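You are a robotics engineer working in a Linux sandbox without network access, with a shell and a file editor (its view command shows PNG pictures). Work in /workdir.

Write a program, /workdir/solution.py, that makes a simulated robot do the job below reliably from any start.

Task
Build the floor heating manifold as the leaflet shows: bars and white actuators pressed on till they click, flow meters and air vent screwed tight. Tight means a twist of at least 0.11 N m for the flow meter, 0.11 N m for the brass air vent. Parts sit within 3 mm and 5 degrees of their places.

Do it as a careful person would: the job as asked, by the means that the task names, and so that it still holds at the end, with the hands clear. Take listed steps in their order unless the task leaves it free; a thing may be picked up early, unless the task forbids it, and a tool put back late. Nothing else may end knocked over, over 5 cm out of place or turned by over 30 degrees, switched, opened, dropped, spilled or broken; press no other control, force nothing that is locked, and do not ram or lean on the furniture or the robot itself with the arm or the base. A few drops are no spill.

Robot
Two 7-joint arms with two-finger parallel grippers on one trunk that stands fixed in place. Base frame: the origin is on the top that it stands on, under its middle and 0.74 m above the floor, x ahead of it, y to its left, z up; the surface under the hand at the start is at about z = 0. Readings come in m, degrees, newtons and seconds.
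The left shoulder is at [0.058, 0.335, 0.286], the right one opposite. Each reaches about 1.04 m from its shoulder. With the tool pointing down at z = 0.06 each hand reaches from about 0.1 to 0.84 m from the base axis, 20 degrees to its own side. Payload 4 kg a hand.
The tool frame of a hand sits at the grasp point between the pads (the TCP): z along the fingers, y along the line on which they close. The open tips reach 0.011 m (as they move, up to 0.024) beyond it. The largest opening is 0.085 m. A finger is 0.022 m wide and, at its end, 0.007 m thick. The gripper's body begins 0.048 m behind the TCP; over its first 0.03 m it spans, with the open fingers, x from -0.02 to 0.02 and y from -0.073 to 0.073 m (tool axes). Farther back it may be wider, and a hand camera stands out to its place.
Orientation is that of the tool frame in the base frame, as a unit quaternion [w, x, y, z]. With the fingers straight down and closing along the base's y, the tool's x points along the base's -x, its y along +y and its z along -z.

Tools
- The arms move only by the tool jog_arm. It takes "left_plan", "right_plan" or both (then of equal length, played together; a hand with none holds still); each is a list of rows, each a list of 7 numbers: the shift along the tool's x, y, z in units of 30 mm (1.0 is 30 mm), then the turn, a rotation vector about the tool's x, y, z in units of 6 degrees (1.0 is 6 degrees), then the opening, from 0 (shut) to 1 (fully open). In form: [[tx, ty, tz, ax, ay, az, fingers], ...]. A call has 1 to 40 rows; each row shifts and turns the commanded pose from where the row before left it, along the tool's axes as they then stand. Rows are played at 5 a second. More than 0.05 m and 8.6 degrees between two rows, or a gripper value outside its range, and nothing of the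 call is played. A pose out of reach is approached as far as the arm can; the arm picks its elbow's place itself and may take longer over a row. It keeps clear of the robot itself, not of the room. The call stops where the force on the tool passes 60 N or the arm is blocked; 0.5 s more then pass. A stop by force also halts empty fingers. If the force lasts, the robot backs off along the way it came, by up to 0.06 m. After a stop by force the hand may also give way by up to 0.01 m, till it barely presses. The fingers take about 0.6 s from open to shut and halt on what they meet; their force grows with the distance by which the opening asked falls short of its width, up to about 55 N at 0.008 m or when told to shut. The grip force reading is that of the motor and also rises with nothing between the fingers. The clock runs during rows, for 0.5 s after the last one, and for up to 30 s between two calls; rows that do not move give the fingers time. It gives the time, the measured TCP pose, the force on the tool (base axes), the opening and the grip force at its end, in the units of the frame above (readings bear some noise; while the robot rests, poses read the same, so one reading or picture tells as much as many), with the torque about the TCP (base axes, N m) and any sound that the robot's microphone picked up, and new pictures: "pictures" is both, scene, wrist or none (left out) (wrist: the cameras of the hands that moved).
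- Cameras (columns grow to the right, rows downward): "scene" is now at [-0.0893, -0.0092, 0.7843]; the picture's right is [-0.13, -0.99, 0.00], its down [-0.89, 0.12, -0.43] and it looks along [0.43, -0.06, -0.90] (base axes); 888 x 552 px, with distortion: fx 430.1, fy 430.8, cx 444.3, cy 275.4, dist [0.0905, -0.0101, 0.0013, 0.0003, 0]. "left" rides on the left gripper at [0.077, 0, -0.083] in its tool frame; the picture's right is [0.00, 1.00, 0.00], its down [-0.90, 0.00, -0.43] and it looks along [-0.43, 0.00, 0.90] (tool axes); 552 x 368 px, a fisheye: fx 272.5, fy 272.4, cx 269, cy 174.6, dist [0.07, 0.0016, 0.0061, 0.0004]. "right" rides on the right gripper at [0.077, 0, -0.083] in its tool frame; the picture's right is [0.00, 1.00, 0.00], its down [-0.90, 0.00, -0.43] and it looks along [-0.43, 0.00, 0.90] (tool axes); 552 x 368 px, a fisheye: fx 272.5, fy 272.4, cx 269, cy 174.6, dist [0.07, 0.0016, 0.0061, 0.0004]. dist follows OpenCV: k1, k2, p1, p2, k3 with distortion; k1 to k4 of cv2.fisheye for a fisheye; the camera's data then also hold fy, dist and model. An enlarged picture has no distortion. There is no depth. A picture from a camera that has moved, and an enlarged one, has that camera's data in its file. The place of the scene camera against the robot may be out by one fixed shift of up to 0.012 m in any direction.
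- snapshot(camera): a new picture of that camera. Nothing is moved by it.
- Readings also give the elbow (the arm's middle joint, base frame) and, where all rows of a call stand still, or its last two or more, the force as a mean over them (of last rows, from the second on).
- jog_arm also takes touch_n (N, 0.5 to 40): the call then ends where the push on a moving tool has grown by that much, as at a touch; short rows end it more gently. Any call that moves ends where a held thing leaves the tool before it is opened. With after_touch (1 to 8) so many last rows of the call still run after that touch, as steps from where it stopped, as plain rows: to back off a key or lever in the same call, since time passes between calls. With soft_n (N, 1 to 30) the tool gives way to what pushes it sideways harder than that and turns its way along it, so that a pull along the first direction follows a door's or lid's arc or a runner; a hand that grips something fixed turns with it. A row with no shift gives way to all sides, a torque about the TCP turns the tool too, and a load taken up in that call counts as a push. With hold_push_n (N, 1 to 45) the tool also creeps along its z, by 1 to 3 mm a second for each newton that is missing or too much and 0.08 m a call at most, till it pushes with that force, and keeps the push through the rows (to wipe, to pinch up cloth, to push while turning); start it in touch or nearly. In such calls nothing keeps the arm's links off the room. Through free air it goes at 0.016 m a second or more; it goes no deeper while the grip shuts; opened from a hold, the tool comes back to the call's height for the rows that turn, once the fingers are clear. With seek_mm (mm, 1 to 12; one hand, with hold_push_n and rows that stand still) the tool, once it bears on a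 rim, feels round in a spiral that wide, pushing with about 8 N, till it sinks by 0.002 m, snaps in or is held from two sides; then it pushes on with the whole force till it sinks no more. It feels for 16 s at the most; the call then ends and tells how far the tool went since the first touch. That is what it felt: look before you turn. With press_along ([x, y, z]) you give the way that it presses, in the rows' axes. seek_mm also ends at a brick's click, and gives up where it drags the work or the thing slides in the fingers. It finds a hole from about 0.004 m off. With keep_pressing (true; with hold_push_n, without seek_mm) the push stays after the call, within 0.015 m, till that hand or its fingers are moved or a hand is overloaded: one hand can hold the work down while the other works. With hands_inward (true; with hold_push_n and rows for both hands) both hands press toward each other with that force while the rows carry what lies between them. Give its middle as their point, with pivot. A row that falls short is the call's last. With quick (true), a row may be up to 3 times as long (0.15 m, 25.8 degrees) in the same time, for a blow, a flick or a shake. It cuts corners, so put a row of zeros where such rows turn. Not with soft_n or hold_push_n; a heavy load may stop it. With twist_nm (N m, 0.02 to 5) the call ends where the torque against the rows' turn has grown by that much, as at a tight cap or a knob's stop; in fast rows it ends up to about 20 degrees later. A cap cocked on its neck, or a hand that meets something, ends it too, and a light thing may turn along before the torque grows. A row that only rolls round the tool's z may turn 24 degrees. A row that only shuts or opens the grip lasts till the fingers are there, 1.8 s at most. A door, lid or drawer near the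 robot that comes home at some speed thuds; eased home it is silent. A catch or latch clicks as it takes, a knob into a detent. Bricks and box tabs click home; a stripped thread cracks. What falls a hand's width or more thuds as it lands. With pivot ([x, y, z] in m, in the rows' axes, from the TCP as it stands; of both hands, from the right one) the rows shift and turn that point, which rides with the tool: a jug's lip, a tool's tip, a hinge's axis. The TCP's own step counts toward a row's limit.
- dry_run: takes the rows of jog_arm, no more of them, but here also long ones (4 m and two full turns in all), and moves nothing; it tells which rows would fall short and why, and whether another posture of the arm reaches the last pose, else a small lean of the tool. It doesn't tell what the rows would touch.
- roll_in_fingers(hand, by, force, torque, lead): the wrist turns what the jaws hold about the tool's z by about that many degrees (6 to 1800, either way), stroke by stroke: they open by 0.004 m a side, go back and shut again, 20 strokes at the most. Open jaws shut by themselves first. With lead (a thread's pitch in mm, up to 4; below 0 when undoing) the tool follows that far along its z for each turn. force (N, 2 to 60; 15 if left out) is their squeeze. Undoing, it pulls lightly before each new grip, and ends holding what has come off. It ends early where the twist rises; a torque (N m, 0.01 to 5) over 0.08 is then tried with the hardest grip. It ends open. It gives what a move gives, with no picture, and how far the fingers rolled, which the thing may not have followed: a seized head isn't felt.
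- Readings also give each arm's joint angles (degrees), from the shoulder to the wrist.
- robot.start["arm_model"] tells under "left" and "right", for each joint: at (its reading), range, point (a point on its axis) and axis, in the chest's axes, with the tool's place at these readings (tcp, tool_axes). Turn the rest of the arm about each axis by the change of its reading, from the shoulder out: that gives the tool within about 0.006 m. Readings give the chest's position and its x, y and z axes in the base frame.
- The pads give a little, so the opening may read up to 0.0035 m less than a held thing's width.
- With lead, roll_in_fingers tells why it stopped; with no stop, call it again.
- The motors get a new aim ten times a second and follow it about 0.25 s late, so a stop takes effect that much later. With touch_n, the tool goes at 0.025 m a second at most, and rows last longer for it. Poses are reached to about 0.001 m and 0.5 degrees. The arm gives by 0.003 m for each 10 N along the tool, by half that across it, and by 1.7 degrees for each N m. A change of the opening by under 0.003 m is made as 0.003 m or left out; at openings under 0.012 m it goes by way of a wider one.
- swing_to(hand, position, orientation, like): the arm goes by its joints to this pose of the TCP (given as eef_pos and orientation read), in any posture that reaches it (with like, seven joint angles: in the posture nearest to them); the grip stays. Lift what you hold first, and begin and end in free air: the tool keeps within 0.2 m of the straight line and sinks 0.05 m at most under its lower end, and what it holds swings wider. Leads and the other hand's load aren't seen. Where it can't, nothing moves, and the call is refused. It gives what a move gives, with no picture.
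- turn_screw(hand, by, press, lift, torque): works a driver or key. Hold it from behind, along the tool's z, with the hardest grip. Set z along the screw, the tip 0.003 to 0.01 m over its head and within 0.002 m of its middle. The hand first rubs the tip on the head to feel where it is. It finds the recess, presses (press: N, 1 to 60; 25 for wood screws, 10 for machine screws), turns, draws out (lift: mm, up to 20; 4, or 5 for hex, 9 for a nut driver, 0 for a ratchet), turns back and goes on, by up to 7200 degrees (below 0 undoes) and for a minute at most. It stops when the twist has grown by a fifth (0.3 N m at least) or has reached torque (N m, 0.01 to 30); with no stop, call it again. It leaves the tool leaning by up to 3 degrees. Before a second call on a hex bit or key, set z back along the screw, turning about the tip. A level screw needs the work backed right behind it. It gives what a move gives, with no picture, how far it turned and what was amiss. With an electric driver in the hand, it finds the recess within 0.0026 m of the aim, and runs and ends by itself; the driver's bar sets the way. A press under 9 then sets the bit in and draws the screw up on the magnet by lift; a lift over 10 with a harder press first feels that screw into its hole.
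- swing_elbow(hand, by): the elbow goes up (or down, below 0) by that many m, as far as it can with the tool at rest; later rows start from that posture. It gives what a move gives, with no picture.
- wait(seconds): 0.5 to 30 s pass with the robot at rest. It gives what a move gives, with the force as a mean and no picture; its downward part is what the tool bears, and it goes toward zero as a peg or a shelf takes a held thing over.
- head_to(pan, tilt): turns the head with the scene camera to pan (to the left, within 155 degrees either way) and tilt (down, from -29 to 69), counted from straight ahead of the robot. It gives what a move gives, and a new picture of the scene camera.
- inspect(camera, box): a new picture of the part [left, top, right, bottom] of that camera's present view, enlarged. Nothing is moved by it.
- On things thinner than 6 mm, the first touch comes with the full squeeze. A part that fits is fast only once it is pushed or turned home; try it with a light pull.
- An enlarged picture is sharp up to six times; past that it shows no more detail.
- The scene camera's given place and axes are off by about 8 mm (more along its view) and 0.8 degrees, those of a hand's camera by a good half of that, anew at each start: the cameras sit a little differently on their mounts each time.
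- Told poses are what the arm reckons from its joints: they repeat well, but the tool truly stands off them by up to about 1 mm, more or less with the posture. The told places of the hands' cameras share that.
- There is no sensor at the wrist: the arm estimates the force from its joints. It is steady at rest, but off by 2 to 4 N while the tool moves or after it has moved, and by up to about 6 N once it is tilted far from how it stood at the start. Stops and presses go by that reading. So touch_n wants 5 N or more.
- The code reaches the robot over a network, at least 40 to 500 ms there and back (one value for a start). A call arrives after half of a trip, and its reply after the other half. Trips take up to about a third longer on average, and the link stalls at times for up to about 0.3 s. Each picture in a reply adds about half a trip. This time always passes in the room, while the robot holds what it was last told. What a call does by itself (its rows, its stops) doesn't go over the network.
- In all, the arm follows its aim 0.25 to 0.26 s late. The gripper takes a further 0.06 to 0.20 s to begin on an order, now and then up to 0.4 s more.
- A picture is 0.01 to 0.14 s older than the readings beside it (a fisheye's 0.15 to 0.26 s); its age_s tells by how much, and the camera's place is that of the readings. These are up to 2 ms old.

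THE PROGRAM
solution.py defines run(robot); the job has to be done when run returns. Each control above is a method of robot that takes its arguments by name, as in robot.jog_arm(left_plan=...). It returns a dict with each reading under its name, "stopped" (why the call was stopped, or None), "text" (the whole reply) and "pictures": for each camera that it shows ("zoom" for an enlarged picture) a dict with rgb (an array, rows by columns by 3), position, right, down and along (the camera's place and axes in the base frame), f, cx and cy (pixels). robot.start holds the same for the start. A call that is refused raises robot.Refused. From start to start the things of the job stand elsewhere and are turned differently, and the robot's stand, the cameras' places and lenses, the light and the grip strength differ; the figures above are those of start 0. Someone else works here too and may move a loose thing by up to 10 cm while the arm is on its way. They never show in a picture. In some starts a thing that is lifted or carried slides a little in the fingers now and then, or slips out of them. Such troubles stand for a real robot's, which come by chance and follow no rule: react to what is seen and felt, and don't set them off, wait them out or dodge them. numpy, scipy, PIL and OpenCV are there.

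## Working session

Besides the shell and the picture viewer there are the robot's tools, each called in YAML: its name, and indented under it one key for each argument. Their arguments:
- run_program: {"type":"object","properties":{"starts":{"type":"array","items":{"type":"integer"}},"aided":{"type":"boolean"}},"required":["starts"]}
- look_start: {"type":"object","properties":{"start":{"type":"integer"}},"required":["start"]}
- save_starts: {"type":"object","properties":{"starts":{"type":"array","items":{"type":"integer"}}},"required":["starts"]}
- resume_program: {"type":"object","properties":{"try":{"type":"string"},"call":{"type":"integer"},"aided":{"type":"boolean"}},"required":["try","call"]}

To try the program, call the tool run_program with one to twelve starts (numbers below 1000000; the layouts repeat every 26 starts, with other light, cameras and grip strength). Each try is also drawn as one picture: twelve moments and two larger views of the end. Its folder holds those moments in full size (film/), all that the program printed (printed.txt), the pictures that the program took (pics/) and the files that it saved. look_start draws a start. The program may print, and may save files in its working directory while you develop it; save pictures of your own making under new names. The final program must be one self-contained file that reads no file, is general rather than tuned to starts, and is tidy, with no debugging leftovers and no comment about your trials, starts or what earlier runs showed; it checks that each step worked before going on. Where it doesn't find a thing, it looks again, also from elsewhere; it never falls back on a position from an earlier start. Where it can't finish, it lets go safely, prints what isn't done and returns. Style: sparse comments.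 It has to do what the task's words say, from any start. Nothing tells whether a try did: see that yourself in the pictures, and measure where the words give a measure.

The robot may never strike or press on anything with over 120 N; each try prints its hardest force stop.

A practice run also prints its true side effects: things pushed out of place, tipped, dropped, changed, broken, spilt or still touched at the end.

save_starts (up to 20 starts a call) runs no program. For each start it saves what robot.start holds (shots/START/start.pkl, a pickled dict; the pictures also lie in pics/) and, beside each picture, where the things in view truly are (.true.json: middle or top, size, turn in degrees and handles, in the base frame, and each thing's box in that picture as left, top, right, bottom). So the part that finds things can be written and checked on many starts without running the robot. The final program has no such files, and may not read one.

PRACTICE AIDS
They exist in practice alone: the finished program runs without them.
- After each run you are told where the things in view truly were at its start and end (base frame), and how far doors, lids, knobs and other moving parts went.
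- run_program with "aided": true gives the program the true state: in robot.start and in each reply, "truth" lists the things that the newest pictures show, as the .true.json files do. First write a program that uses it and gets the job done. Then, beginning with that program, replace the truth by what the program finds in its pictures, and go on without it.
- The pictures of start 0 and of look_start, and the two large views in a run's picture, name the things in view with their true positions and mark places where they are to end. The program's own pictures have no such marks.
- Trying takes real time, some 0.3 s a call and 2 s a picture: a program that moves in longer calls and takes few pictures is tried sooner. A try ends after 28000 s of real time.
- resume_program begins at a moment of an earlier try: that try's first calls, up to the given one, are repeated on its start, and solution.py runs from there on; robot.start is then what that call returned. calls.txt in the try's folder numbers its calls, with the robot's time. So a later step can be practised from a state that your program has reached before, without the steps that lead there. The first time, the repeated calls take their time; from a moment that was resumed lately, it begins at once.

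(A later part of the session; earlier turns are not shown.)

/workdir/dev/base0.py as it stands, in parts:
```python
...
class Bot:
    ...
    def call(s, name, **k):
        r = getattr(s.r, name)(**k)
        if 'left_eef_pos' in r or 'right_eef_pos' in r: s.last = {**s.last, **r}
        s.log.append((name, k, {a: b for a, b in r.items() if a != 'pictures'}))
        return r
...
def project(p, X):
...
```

```bash
cd /workdir; cat > dev/p1_geom.py <<'E'
import cv2
import numpy as np
from scipy.spatial.transform import Rotation

MM = 0.001
EX, EY, EZ = np.eye(3)


def unit(v):
    v = np.asarray(v, float)
    return v / np.maximum(np.linalg.norm(v, axis=-1, keepdims=True), 1e-12)


def rotation(vector):
    return cv2.Rodrigues(np.asarray(vector, float))[0]


def turn(axis, degrees):
    return rotation(unit(axis) * np.radians(degrees))


def pose(p=(0, 0, 0), R=None):
    T = np.eye(4)
    T[:3, 3] = p
    if R is not None:
        T[:3, :3] = R
    return T


def turned(axis, degrees):
    return pose(R=turn(axis, degrees))


def inverse(T):
    return pose(-T[:3, :3].T @ T[:3, 3], T[:3, :3].T)


def apply(T, X):
    return np.asarray(X, float) @ T[:3, :3].T + T[:3, 3]


def twist(v):
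    return pose(v[:3], rotation(v[3:6]))


def rotvec(R):
    return Rotation.from_matrix(R[:3, :3]).as_rotvec()


def angle(a, b):
    return float(np.degrees(np.arccos(np.clip(unit(a) @ unit(b), -1, 1))))


def frame(z, y):
    z = unit(z)
    x = unit(np.cross(y, z))
    return np.column_stack([x, np.cross(z, x), z])


def gap(A, B):
    return np.linalg.norm(A[:3, 3] - B[:3, 3]), np.degrees(np.linalg.norm(rotvec(A[:3, :3].T @ B[:3, :3])))


# ---------------------------------------------------------------- shapes

NONE, RED, BLUE, BRASS, WHITE, STEEL, GREY, WOOD, BLACK, GLASS, HOLE, HIDDEN = range(12)
AXES = {'x': frame(EX, EY), 'y': frame(EY, EZ), 'z': np.eye(3)}


class Box:
    def __init__(self, colour, x, y, z):
        lo, hi = np.sort(np.array([x, y, z], float) * MM).T
        self.colour, self.T, self.half = colour, pose((lo + hi) / 2), (hi - lo) / 2

    def hit(self, o, d):
        d = np.where(np.abs(d) < 1e-12, 1e-12, d)
        a, b = (-self.half - o) / d, (self.half - o) / d
        near, far = np.minimum(a, b).max(1), np.maximum(a, b).min(1)
        return np.where((near < far) & (near > 0), near, np.inf)

    def edges(self, eye, step):
        points, tangents = [], []
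        for k in range(3):
            n = max(1, int(round(2 * self.half[k] / step + 0.01)))
            for a in (-1, 1):
                for b in (-1, 1):
                    P = np.empty((n, 3))
                    P[:, k], P[:, k - 1], P[:, k - 2] = (np.arange(n) + 0.5) / n * 2 - 1, a, b
                    points.append(P * self.half)
                    tangents.append(np.tile(np.eye(3)[k], (n, 1)))
        return np.vstack(points), np.vstack(tangents)


class Round:
    def __init__(self, colour, radius, span, at=(0, 0, 0), axis='z'):
        self.colour, self.T = colour, pose(np.array(at) * MM, AXES[axis])
        self.r0, self.r1 = np.broadcast_to(radius, 2) * MM
        self.z0, self.z1 = np.array(span) * MM
        self.slope = (self.r1 - self.r0) / (self.z1 - self.z0)

    def hit(self, o, d):
        k = self.slope
        r = self.r0 + k * (o[2] - self.z0)
        a = d[:, 0] ** 2 + d[:, 1] ** 2 - (k * d[:, 2]) ** 2
        a = np.where(np.abs(a) < 1e-12, 1e-12, a)
        b = o[0] * d[:, 0] + o[1] * d[:, 1] - k * r * d[:, 2]
        disc = b * b - a * (o[0] ** 2 + o[1] ** 2 - r * r)
        t = (-b - np.sqrt(np.maximum(disc, 0))) / a
        z = o[2] + t * d[:, 2]
        best = np.where((disc > 0) & (t > 0) & (z >= self.z0) & (z <= self.z1), t, np.inf)
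        for z, r in ((self.z0, self.r0), (self.z1, self.r1)):
            t = (z - o[2]) / np.where(np.abs(d[:, 2]) < 1e-12, 1e-12, d[:, 2])
            inside = (o[0] + t * d[:, 0]) ** 2 + (o[1] + t * d[:, 1]) ** 2 < r * r
            best = np.where(inside & (t > 0), np.minimum(t, best), best)
        return best

    def edges(self, eye, step):
        points, tangents = [], []
        for z, r in ((self.z0, self.r0), (self.z1, self.r1)):
            a = np.linspace(0, 2 * np.pi, max(8, int(2 * np.pi * r / step)), endpoint=False)
            points.append(np.column_stack([r * np.cos(a), r * np.sin(a), np.full(len(a), z)]))
            tangents.append(np.column_stack([-np.sin(a), np.cos(a), 0 * a]))
        c = (self.r0 + self.slope * (eye[2] - self.z0)) / max(np.hypot(eye[0], eye[1]), 1e-9)
        n = max(1, int(round((self.z1 - self.z0) / step + 0.01)))
        u = (np.arange(n)[:, None] + 0.5) / n
        for side in (-1, 1):
            a = np.arctan2(eye[1], eye[0]) + side * np.arccos(np.clip(c, -1, 1))
            p, q = (np.array([r * np.cos(a), r * np.sin(a), z]) for z, r in ((self.z0, self.r0), (self.z1, self.r1)))
            points.append(p + u * (q - p))
            tangents.append(np.tile(unit(q - p), (n, 1)))
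        return np.vstack(points), np.vstack(tangents)


def cast(bodies, eye, rays):
    """Distance and colour of what each ray meets first; bodies are (solids, pose) pairs."""
    depth, colour = np.full(len(rays), np.inf), np.zeros(len(rays), int)
    for solids, T in bodies:
        for solid in solids:
            S = T @ solid.T
            t = solid.hit((eye - S[:3, 3]) @ S[:3, :3], rays @ S[:3, :3])
            nearer = t < depth
            depth[nearer], colour[nearer] = t[nearer], solid.colour
    return depth, colour


def outline(solids, eye, step):
    points, tangents = [], []
    for solid in solids:
        P, D = solid.edges(apply(inverse(solid.T), eye), step)
        points.append(apply(solid.T, P))
        tangents.append(D @ solid.T[:3, :3].T)
    return np.vstack(points), np.vstack(tangents)
E
cat > dev/dims.py <<'E'
import sys,pickle
sys.path.insert(0,'/workdir/dev')
from p1_geom import *
from scipy.ndimage import map_coordinates
np.set_printoptions(suppress=True,precision=2,linewidth=160)
def camT(s):
    R=np.column_stack([s['right'],s['down'],s['along']]);U,_,V=np.linalg.svd(R);return pose(s['position'],U@V)
def proj(s,C,X):
    c=apply(inverse(C),X);return c[:,:2]/c[:,2:]*s['f']+[s['cx'],s['cy']]
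def rays(s,C,uv):
    return unit(np.column_stack([(uv-[s['cx'],s['cy']])/s['f'],np.ones(len(uv))])@C[:3,:3].T)
def measure(s,C,solids,T,step,rng,skip=()):
    eye=C[:3,3];P,D=outline(solids,apply(inverse(T),eye),step);X=apply(T,P);D=D@T[:3,:3].T
    uv=proj(s,C,X);t=unit(proj(s,C,X+D*1e-4)-uv);n=np.column_stack([-t[:,1],t[:,0]])
    d,_=cast([(solids,T)],eye,unit(X-eye));ok=d>np.linalg.norm(X-eye,axis=1)-0.0012
    a=cast([(solids,T)],eye,rays(s,C,uv+0.7*n))[1];b=cast([(solids,T)],eye,rays(s,C,uv-0.7*n))[1]
    H,W=s['rgb'].shape[:2]
    ok&=(a!=b)&(uv>5).all(1)&(uv<[W-5,H-5]).all(1)&(X[:,2]>0.0015)
    for k in skip: ok&=(a!=k)&(b!=k)
    i=np.flatnonzero(ok);o=np.arange(-rng,rng+.01,0.25)
    if 'g' not in s: s['g']=cv2.GaussianBlur(s['rgb'].astype(np.float32),(0,0),0.7)
    def samp(off):
        acc=0
        for w in (-1.5,0,1.5):
            q=(uv[i,None]+(o+off)[None,:,None]*n[i,None]+w*t[i,None]).astype(np.float32)
            acc=acc+cv2.remap(s['g'],q[...,0],q[...,1],cv2.INTER_LINEAR)
        return acc/3
    g=np.linalg.norm(samp(.6)-samp(-.6),axis=2)
    k=(g*np.exp(-(o/rng)**2)).argmax(1)
    for _ in range(3):
        r=np.arange(len(k));k=k+(g[r,np.minimum(k+1,len(o)-1)]>g[r,k])-(g[r,np.maximum(k-1,0)]>g[r,k])*(g[r,np.minimum(k+1,len(o)-1)]<=g[r,k])
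    good=(g[np.arange(len(k)),k]>7)&(k>0)&(k<len(o)-1)
    return i[good],n[i][good],(uv[i]+o[k][:,None]*n[i])[good],len(P)
def fit(shots,model,dims,free,T0,cams,posefree,camfree,step,rngs,skip=(),sig=3):
    dims=dict(dims);cams={k:v.copy() for k,v in cams.items()};T=T0.copy()
    cn=sorted({s['cam'] for s in shots}) if camfree else []
    for rng in rngs:
        M=[measure(s,camT(s)@cams[s['cam']],model(dims),T,step,rng,skip) for s in shots]
        def unpack(x):
            d=dict(dims)
            for k,v in zip(free,x): d[k]+=v
            v=np.zeros(6);v[posefree]=x[len(free):len(free)+len(posefree)]*1e-3
            v[3:]*=10
            c=dict(cams);b=len(free)+len(posefree)
            for j,k in enumerate(cn): c[k]=cams[k]@twist(x[b+6*j:b+6*j+6]*1e-3*np.array([1,1,1,10,10,10]))
            return d,pose(T[:3,3]+v[:3],rotation(v[3:])@T[:3,:3]),c
        def res(x):
            d,Tn,c=unpack(x);so=model(d);out=[]
            for s,(i,n,m,N) in zip(shots,M):
                C=camT(s)@c[s['cam']];P,_=outline(so,apply(inverse(Tn),C[:3,3]),step)
                if len(P)!=N: return None
                out.append(((proj(s,C,apply(Tn,P[i]))-m)*n).sum(1))
            return np.concatenate(out)
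        N=len(free)+len(posefree)+6*len(cn);r=res(np.zeros(N));J=[]
        for e in np.eye(N):
            a=res(e*1e-3);J.append((a-r)/1e-3 if a is not None else (r-res(-e*1e-3))/1e-3)
        J=np.array(J).T;x=np.zeros(N)
        for _ in range(8):
            w=1/(1+((r+J@x)/max(.4,rng/5))**2);x=-np.linalg.solve(J.T@(w[:,None]*J)+np.eye(N)*sig,J.T@(w*r))
        dims,T,cams=unpack(x)
    print('n',len(r),'med',np.median(abs(r)),{k:round(float(dims[k]),2) for k in free});print(' pose',T[:3,3]*1000,np.degrees(rotvec(T)))
    for k in cn: print(' ',k,cams[k][:3,3]*1000,np.degrees(rotvec(cams[k])))
    print(' per view',[round(float(np.median(abs(((proj(s,camT(s)@cams[s['cam']],apply(T,outline(model(dims),apply(inverse(T),(camT(s)@cams[s['cam']])[:3,3]),step)[0][i]))-m)*n).sum(1)))),2) for s,(i,n,m,N) in zip(shots,[measure(s,camT(s)@cams[s['cam']],model(dims),T,step,3,skip) for s in shots])])
    return dims,T,cams
def draw(shots,solids,T,cams,out,step=0.002,cols=2,sc=1.5):
    ims=[]
    for s in shots:
        C=camT(s)@cams[s['cam']];i,n,m,N=measure(s,C,solids,T,step,2)
        P,_=outline(solids,apply(inverse(T),C[:3,3]),step);X=apply(T,P);uv=proj(s,C,X)
        d,_=cast([(solids,T)],C[:3,3],unit(X-C[:3,3]));ok=d>np.linalg.norm(X-C[:3,3],axis=1)-0.0008
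        im=cv2.resize(s['rgb'][:,:,::-1],None,fx=sc,fy=sc,interpolation=cv2.INTER_CUBIC)
        for p in uv[ok]: cv2.circle(im,tuple(np.round((p+.5)*sc-.5).astype(int)),0,(0,255,0),-1)
        ims.append(im)
    while len(ims)%cols: ims.append(ims[0]*0)
    cv2.imwrite(out,np.vstack([np.hstack(ims[k:k+cols]) for k in range(0,len(ims),cols)]))
def board(d):
    S=[Box(WOOD,(d['x0'],d['x1']),(d['y0'],d['y1']),(0,d['h']))]
    for sy in (-1,1):
        y=sy*d['sy']
        S.append(Box(STEEL,(-d['sl'],d['sl']),(y-d['sw'],y+d['sw']),(d['h'],d['sh'])))
        for sx,c in ((1,RED),(-1,BLUE)):
            x=sx*d['rx'];yy=(y-d['ct'],y+d['ct'])
            S+=[Box(c,(x-d['cw'],x+d['cw']),yy,(d['sh'],d['seat'])),Box(c,(x-d['cw'],x-d['ci']),yy,(d['seat'],d['top'])),Box(c,(x+d['ci'],x+d['cw']),yy,(d['seat'],d['top']))]
            S.append(Round(STEEL,d['scr'],(d['h'],d['h']+d['sch']),(sx*d['scx'],sy*d['scy'],0)))
    for sx in (-1,1):
        for y in (-d['p'],0,d['p']):
            S+=[Round(BRASS,d['ro'],(d['h'],d['oh']),(sx*d['rx'],y,0)),Round(HOLE,d['ri'],(d['oh'],d['oh']+.05),(sx*d['rx'],y,0))]
    return S
if __name__=='__main__':
    log,shots=pickle.load(open('runs/005_start0/data.pkl','rb'))
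    d=dict(x0=-93,x1=93,y0=-149,y1=143,h=12,sy=79,sl=87,sw=8,sh=14,rx=47,ct=6,cw=21,ci=16,seat=34,top=53,scr=3.5,sch=.5,scx=81,scy=135,p=50,ro=14,ri=10.4,oh=28)
    cams={'left':np.eye(4),'right':np.eye(4)}
    T=pose([.291,-.077,0]);S=shots[:8]
    d,T,cams=fit(S,board,d,[],T,cams,[0,1,5],True,0.004,[12,10,8,6,4,3])
    d,T,cams=fit(S,board,d,list(d),T,cams,[0,1,5],True,0.004,[5,4,4,3,3,2,2,2])
    pickle.dump((d,T,cams),open('tmp/cal005.pkl','wb'))
    draw([shots[2],shots[5]],board(d),T,cams,'tmp/m.png')
E
time python3 dev/dims.py
```

```text
n 6852 med 1.0000000000000029 {}
 pose [294.52 -76.35   0.  ] [ 0.    0.   -0.76]
  right [ 4.48 -0.46 -1.67] [ 0.68 -0.54  0.37]
 per view [1.0, 1.0, 1.0, 1.0, 1.0, 1.0, 1.25, 1.0]
n 7155 med 0.5000000000000124 {'x0': -93.81, 'x1': 93.03, 'y0': -148.5, 'y1': 147.04, 'h': 12.59, 'sy': 78.41, 'sl': 86.34, 'sw': 7.09, 'sh': 15.96, 'rx': 46.42, 'ct': 7.16, 'cw': 20.07, 'ci': 16.07, 'seat': 34.18, 'top': 52.42, 'scr': 3.03, 'sch': -0.24, 'scx': 81.69, 'scy': 136.2, 'p': 49.45, 'ro': 13.73, 'ri': 11.11, 'oh': 30.55}
 pose [294.73 -76.48   0.  ] [ 0.    0.   -0.57]
  right [ 3.76 -0.53 -2.09] [ 0.62 -0.33  0.25]
 per view [0.25, 0.5, 0.5, 1.0, 0.75, 0.75, 1.25, 0.25]
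real	0m17.450s
user	0m17.781s
sys	0m0.182s
```

View /workdir/tmp/m.png

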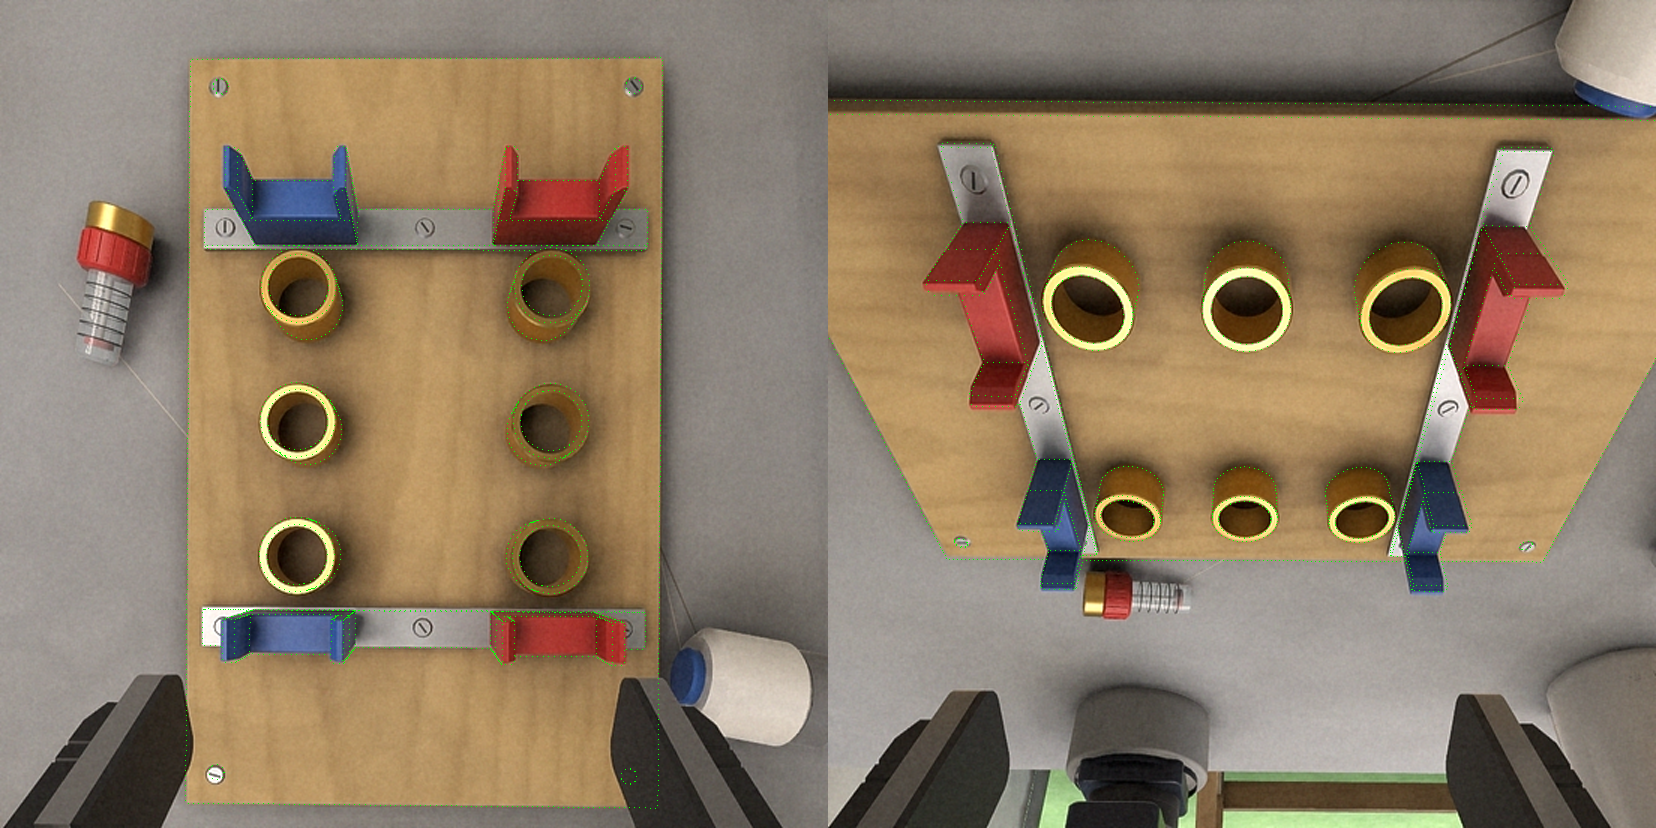

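```bash
cd /workdir; cat > dev/dims2.py <<'E'
from dims import *
log,shots=pickle.load(open('runs/005_start0/data.pkl','rb'))
d,T,cams=pickle.load(open('tmp/cal005.pkl','rb'))
for k in d: d[k]*=50/49.45
d['p']=50;d['sch']=.4;d['h']=12;d['sh']=15
S=shots[:8]
for i,s in enumerate(S): s['cam']=f'v{i}';cams[f'v{i}']=cams['right'].copy()
d,T,cams=fit(S,board,d,[],T,cams,[],True,0.004,[4,3,2],sig=.3)
d,T,cams=fit(S,board,d,[k for k in d if k not in('p','sch')],T,cams,[],True,0.004,[3,3,2,2,2,2,2,2],sig=.1)
pickle.dump((d,T,cams),open('tmp/cal005b.pkl','wb'))
from scipy.optimize import least_squares
true=[camT(s)@cams[s['cam']] for s in S]
def f(x):
    B=pose(T[:3,3])@twist(x[:6])@pose(-T[:3,3]);X=twist(x[6:]);o=[]
    for s,C in zip(S,true):
        told=camT(s)@X;E=inverse(told)@B@C;P=apply(inverse(told),s['P'])
        o+=[told[:3,:3]@(apply(E,P)-P)*1000,np.degrees(told[:3,:3]@rotvec(E))*2]
    return np.concatenate(o)
r=least_squares(f,np.zeros(12));print(r.x[:3]*1e3,np.degrees(r.x[3:6]),r.x[6:9]*1e3,np.degrees(r.x[9:]));print(r.fun.reshape(-1,6)/[1,1,1,2,2,2])
E
python3 dev/dims2.py | grep -v "^  v"
```

```text
n 7908 med 0.4999999999999935 {}
 pose [294.73 -76.48   0.  ] [ 0.    0.   -0.57]
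 per view [0.5, 0.5, 0.75, 0.25, 0.5, 0.5, 0.75, 0.25]
n 7309 med 0.2500000000000009 {'x0': -94.91, 'x1': 94.72, 'y0': -150.05, 'y1': 149.7, 'h': 11.68, 'sy': 79.02, 'sl': 87.67, 'sw': 6.82, 'sh': 15.21, 'rx': 47.01, 'ct': 7.51, 'cw': 20.34, 'ci': 15.99, 'seat': 32.27, 'top': 54.3, 'scr': 3.13, 'scx': 83.59, 'scy': 138.84, 'ro': 13.93, 'ri': 11.25, 'oh': 30.27}
 pose [294.73 -76.48   0.  ] [ 0.    0.   -0.57]
 per view [0.25, 0.25, 0.25, 0.25, 0.25, 0.25, 0.25, 0.25]
[-0.01 -0.7  -0.02] [-0.14  0.04  0.36] [ 3.87 -0.86 -4.89] [ 0.43 -0.26 -0.12]
[[-0.13 -0.72 -0.04 -0.09 -0.13  0.  ]
 [-0.66  0.14  0.13  0.02  0.27 -0.03]
 [ 0.03 -0.14  0.25 -0.17 -0.08 -0.06]
 [ 0.58  0.74  0.03  0.23 -0.14  0.02]
 [-0.72 -0.11 -0.6   0.02  0.22  0.06]
 [ 0.23 -0.54  0.45 -0.01  0.02  0.03]
 [ 0.7   1.08 -0.02  0.11 -0.13 -0.05]
 [-0.02 -0.46 -0.2  -0.1  -0.04  0.03]]
```

```bash
cd /workdir; cat > dev/dims3.py <<'E'
from dims import *
log,shots=pickle.load(open('runs/005_start0/data.pkl','rb'))
X=twist(np.r_[np.array([3.87,-0.86,-4.89])*1e-3,np.radians([0.43,-0.26,-0.12])])
def bar(d,red=False):
    r=d['r'];w=d['w']-r;h=d['h']-r;sp=(d['x0'],d['x1'])
    S=[Box(STEEL,sp,(-d['w'],d['w']),(-h,h)),Box(STEEL,sp,(-w,w),(-d['h'],d['h']))]+[Round(STEEL,r,sp,(0,a*w,b*h),'x') for a in(-1,1) for b in(-1,1)]
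    for x in(-50,0,50):
        S.append(Round(BRASS,d['sr'],(-d['sl'],-d['h']),(x,0,0)))
        S.append(Round(BRASS if red else GREY,d['tr'],(d['h'],d['tl']),(x,0,0)))
    if red: S.append(Round(BRASS,d['tr4'],(d['h'],d['tl4']),(d['x4'],0,0)))
    S+=[Round(BRASS,d['vr'],(d['v0'],d['x0']),axis='x'),Round(BRASS,d['nr'],(d['v0'],d['v0']+7),axis='x'),Round(BRASS,d['nr'],(d['x0']-7,d['x0']),axis='x'),Round(BRASS,4,(10,d['hz0']),(d['hx'],0,0)),Box(RED if red else BLUE,(d['hx']-d['hw'],d['hx']+d['hw']),(-d['hl'],d['hl']),(d['hz0'],d['hz1']))]
    return S
def act(d):
    return [Round(GREY,d['r0'],(0,d['z1'])),Round(WHITE,(d['r0'],d['r1']),(d['z1'],d['z2'])),Round(WHITE,d['r1'],(d['z2'],d['z3'])),Round(WHITE,(d['r1'],d['r2']),(d['z3'],d['z4'])),Round(BLUE,d['r3'],(d['z4'],d['z5']))]
if __name__=='__main__':
    cams={'right':X}
    d=dict(r=3,w=15,h=15,x0=-93,x1=117,sr=10.5,sl=30,tr=10,tl=23,v0=-131,vr=11,nr=12.5,hx=-112,hw=6,hl=21,hz0=22,hz1=30)
    R=turn(EZ,-175)@turn(EX,80)
    print(R)
    T=pose([.3155,-.2955,.018],R)
    S=shots[8:12]
    d,T,cams=fit(S,bar,d,[],T,cams,[0,1,2,3,4,5],False,0.003,[12,10,8,6,4,3])
    d,T,cams=fit(S,bar,d,list(d),T,cams,[0,1,2,3,4,5],False,0.003,[5,5,4,4,3,3,2],sig=1)
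    for i,s in enumerate(S): s['cam']=f'v{i}';cams[f'v{i}']=X.copy()
    d,T,cams=fit(S,bar,d,list(d),T,cams,[0,1,2,3,4,5],True,0.003,[3,3,2,2,2],sig=2)
    print(T[:3,:3],np.degrees(np.arccos(T[2,2])))
    for s in S:
        s['rgb']=s['rgb'][150:430];s['cy']-=150;s.pop('g')
    draw(S[:3],bar(d),T,cams,'tmp/m.png',cols=1,sc=2.2)
    d=dict(r0=17.5,r1=20,r2=16.5,r3=11,z1=13,z2=15,z3=45,z4=49,z5=52)
    S=shots[12:15];T=pose([.321,-.432,.02],frame([-np.cos(.087),-np.sin(.087),0],EZ))@pose([0,0,-.026])
    d,T,cams=fit(S,act,d,[],T,cams,[0,1,2,5],False,0.002,[22,15,10,8,6,4,3])
    for i,s in enumerate(S): s['cam']=f'a{i}';cams[f'a{i}']=X.copy()
    d,T,cams=fit(S,act,d,list(d),T,cams,[0,1,2,5],True,0.002,[8,6,5,4,4,3,3,2],sig=5)
    print(apply(T,[0,0,.026]))
E
python3 dev/dims3.py | grep -v "^  [va][0-9]"
```

```text
[[-1.    0.02 -0.09]
 [-0.09 -0.17  0.98]
 [ 0.    0.98  0.17]]
n 1286 med 0.9999999999999953 {}
 pose [ 313.9  -291.08   15.86] [   4.7  -112.1  -135.91]
 per view [1.0, 0.5, 1.25, 1.0]
n 1427 med 0.5000000000000251 {'r': 6.47, 'w': 16.74, 'h': 15.05, 'x0': -88.34, 'x1': 117.99, 'sr': 10.55, 'sl': 28.32, 'tr': 11.71, 'tl': 22.53, 'v0': -127.45, 'vr': 12.17, 'nr': 12.68, 'hx': -111.7, 'hw': 5.3, 'hl': 18.87, 'hz0': 20.5, 'hz1': 30.51}
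 pose [ 314.58 -291.16   15.67] [   4.84 -111.93 -136.07]
 per view [0.5, 0.5, 0.5, 1.25]
n 1576 med 0.2500000000000092 {'r': 4.23, 'w': 15.65, 'h': 14.73, 'x0': -88.55, 'x1': 117.58, 'sr': 10.66, 'sl': 28.43, 'tr': 11.79, 'tl': 22.57, 'v0': -127.66, 'vr': 11.89, 'nr': 12.28, 'hx': -108.99, 'hw': 5.13, 'hl': 18.77, 'hz0': 20.17, 'hz1': 29.87}
 pose [ 314.75 -290.7    16.94] [   4.65 -111.08 -136.3 ]
 per view [0.5, 0.25, 0.25, 0.25]
[[-1.    0.02 -0.09]
 [-0.09 -0.2   0.98]
 [ 0.    0.98  0.2 ]] 78.34884474267864
n 385 med 1.2499999999999942 {}
 pose [ 346.93 -431.89   18.62] [ 71.1  -66.38 -66.38]
 per view [1.25, 1.13, 1.25]
n 526 med 0.24999999999998232 {'r0': 18.09, 'r1': 20.29, 'r2': 16.23, 'r3': 10.03, 'z1': 12.57, 'z2': 14.6, 'z3': 44.13, 'z4': 48.13, 'z5': 52.22}
 pose [ 346.42 -431.55   18.38] [ 71.5  -65.71 -65.71]
 per view [0.12, 0.25, 0.25]
[ 0.32 -0.43  0.02]
```

View /workdir/tmp/m.png

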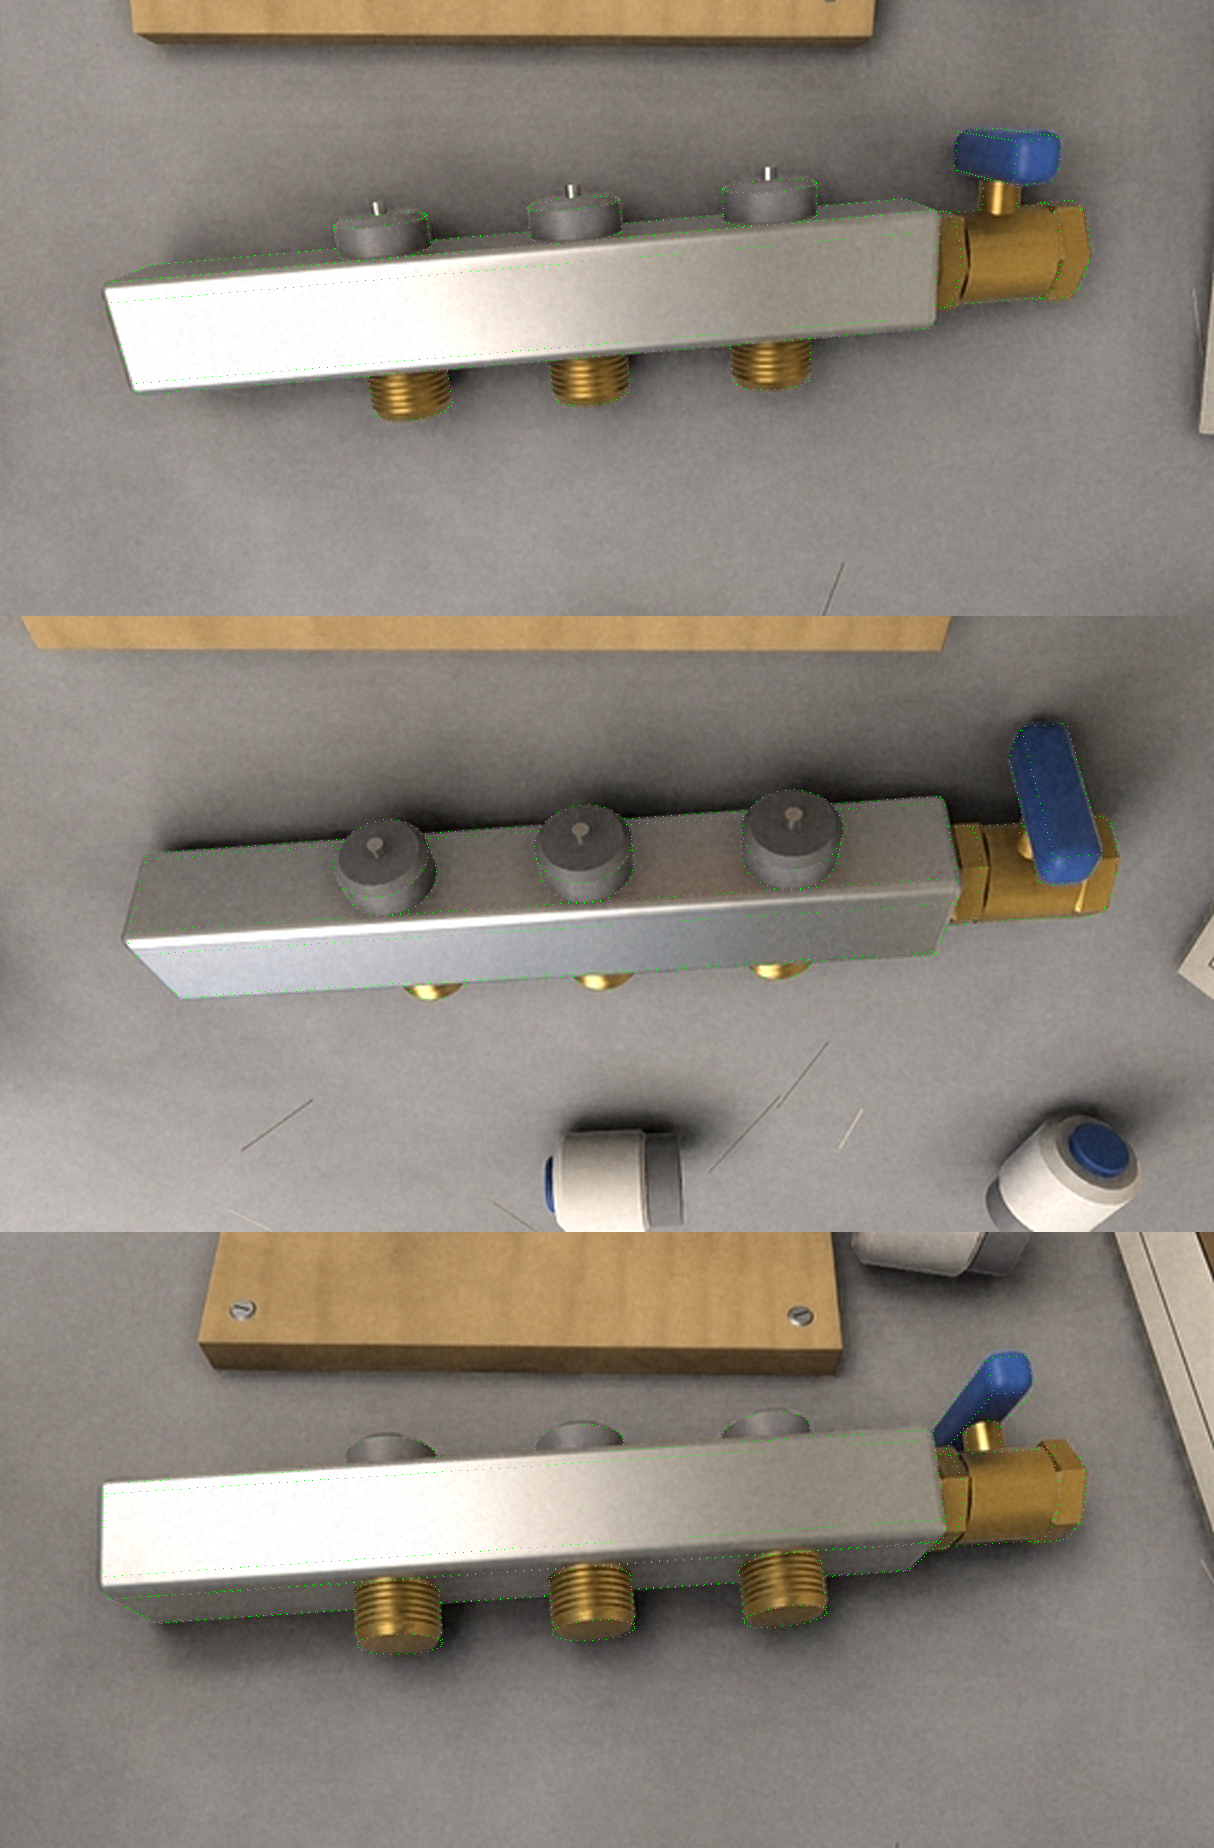

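```bash
cd /workdir
python3 - <<'E'
import pickle,cv2,numpy as np,sys
exec(open('dev/base0.py').read())
ims=[]
for s in range(26):
    d=pickle.load(open(f'shots/{s}/start.pkl','rb'));p=d['pictures']['scene']
    xs=np.arange(0.95,-0.35,-0.005);ys=np.arange(0.9,-1.0,-0.005)
    X=np.stack([*np.meshgrid(xs,ys,indexing='ij'),np.zeros((len(xs),len(ys)))],-1)
    uv=project(p,X.reshape(-1,3)).reshape(len(xs),len(ys),2).astype(np.float32)
    im=cv2.remap(p['rgb'],uv[...,0],uv[...,1],cv2.INTER_LINEAR)
    hsv=cv2.cvtColor(im,cv2.COLOR_RGB2HSV);m=(hsv[...,0]>4)&(hsv[...,0]<13)&(hsv[...,1]>130)&(X[...,0]>.55)&(X[...,1]>-.95)
    m=cv2.morphologyEx(m.astype(np.uint8),cv2.MORPH_OPEN,np.ones((2,2)))>0
    q=X[m]
    print(s,np.percentile(q[:,0],[3,97]).round(2) if len(q) else None,np.percentile(q[:,1],97).round(2) if len(q) else None,'left hand',d['left_eef_pos'][:2], 'pan',d['head pan, tilt'][0])
    if s in (0,5,22,24,15,3):
        im=im[:,:,::-1].copy()
        for y in np.arange(0,0.9,.1): cv2.line(im,(int((0.9-y)/.005),0),(int((0.9-y)/.005),260),(0,0,255) if abs(y-.5)<.01 else (0,200,0),1)
        for x in (0,.7,.8): cv2.line(im,(0,int((0.95-x)/.005)),(380,int((0.95-x)/.005)),(255,0,0),1)
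        cv2.putText(im,str(s),(3,20),0,.6,(0,0,255),2);ims.append(cv2.resize(im,None,fx=1.4,fy=1.4))
cv2.imwrite('tmp/m.png',np.vstack([np.hstack(ims[:3]),np.hstack(ims[3:])]))
E
```

```text
0 [0.58 0.66] -0.31 left hand [0.3406, 0.5261] pan -7.4
1 [0.62 0.7 ] -0.11 left hand [0.4074, 0.4762] pan -3.0
2 [0.61 0.7 ] -0.21 left hand [0.3473, 0.5224] pan -11.3
3 [0.6  0.69] -0.33 left hand [0.4134, 0.2016] pan -28.9
4 [0.6  0.69] -0.03 left hand [0.3888, 0.4902] pan 6.5
5 [0.55 0.62] -0.59 left hand [0.42, 0.1867] pan -39.4
6 [0.62 0.7 ] -0.53 left hand [0.4764, 0.4078] pan -21.0
7 [0.6  0.68] -0.5 left hand [0.5206, 0.3502] pan -24.3
8 [0.58 0.66] -0.51 left hand [0.4035, 0.2206] pan -34.1
9 [0.62 0.7 ] -0.19 left hand [0.4474, 0.4129] pan -14.5
10 [0.6  0.68] -0.25 left hand [0.4363, 0.3232] pan -22.2
11 [0.61 0.69] -0.29 left hand [0.3868, 0.4406] pan -13.8
12 [0.57 0.66] -0.34 left hand [0.4931, 0.3906] pan -31.3
13 [0.6 0.8] -0.17 left hand [0.4538, 0.2986] pan -26.2
14 [0.62 0.7 ] -0.08 left hand [0.4271, 0.4667] pan 4.4
15 [0.6  0.69] -0.24 left hand [0.4264, 0.1724] pan -27.0
16 [0.57 0.66] -0.51 left hand [0.525, 0.3259] pan -21.3
17 [0.62 0.7 ] -0.4 left hand [0.4876, 0.3797] pan -5.5
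18 [0.58 0.66] -0.4 left hand [0.4255, 0.1724] pan -18.9
19 [0.57 0.68] -0.31 left hand [0.4884, 0.2384] pan -17.2
20 [0.55 0.69] 0.2 left hand [0.4835, 0.5048] pan 6.8
21 [0.61 0.7 ] -0.5 left hand [0.4066, 0.2146] pan -15.7
22 [0.58 0.76] -0.06 left hand [0.4454, 0.1137] pan -18.6
23 [0.59 0.67] -0.52 left hand [0.3862, 0.251] pan -28.8
24 [0.58 0.81] 0.24 left hand [0.416, 0.5692] pan 4.1
25 [0.56 0.65] -0.28 left hand [0.5341, 0.3984] pan -17.7
```

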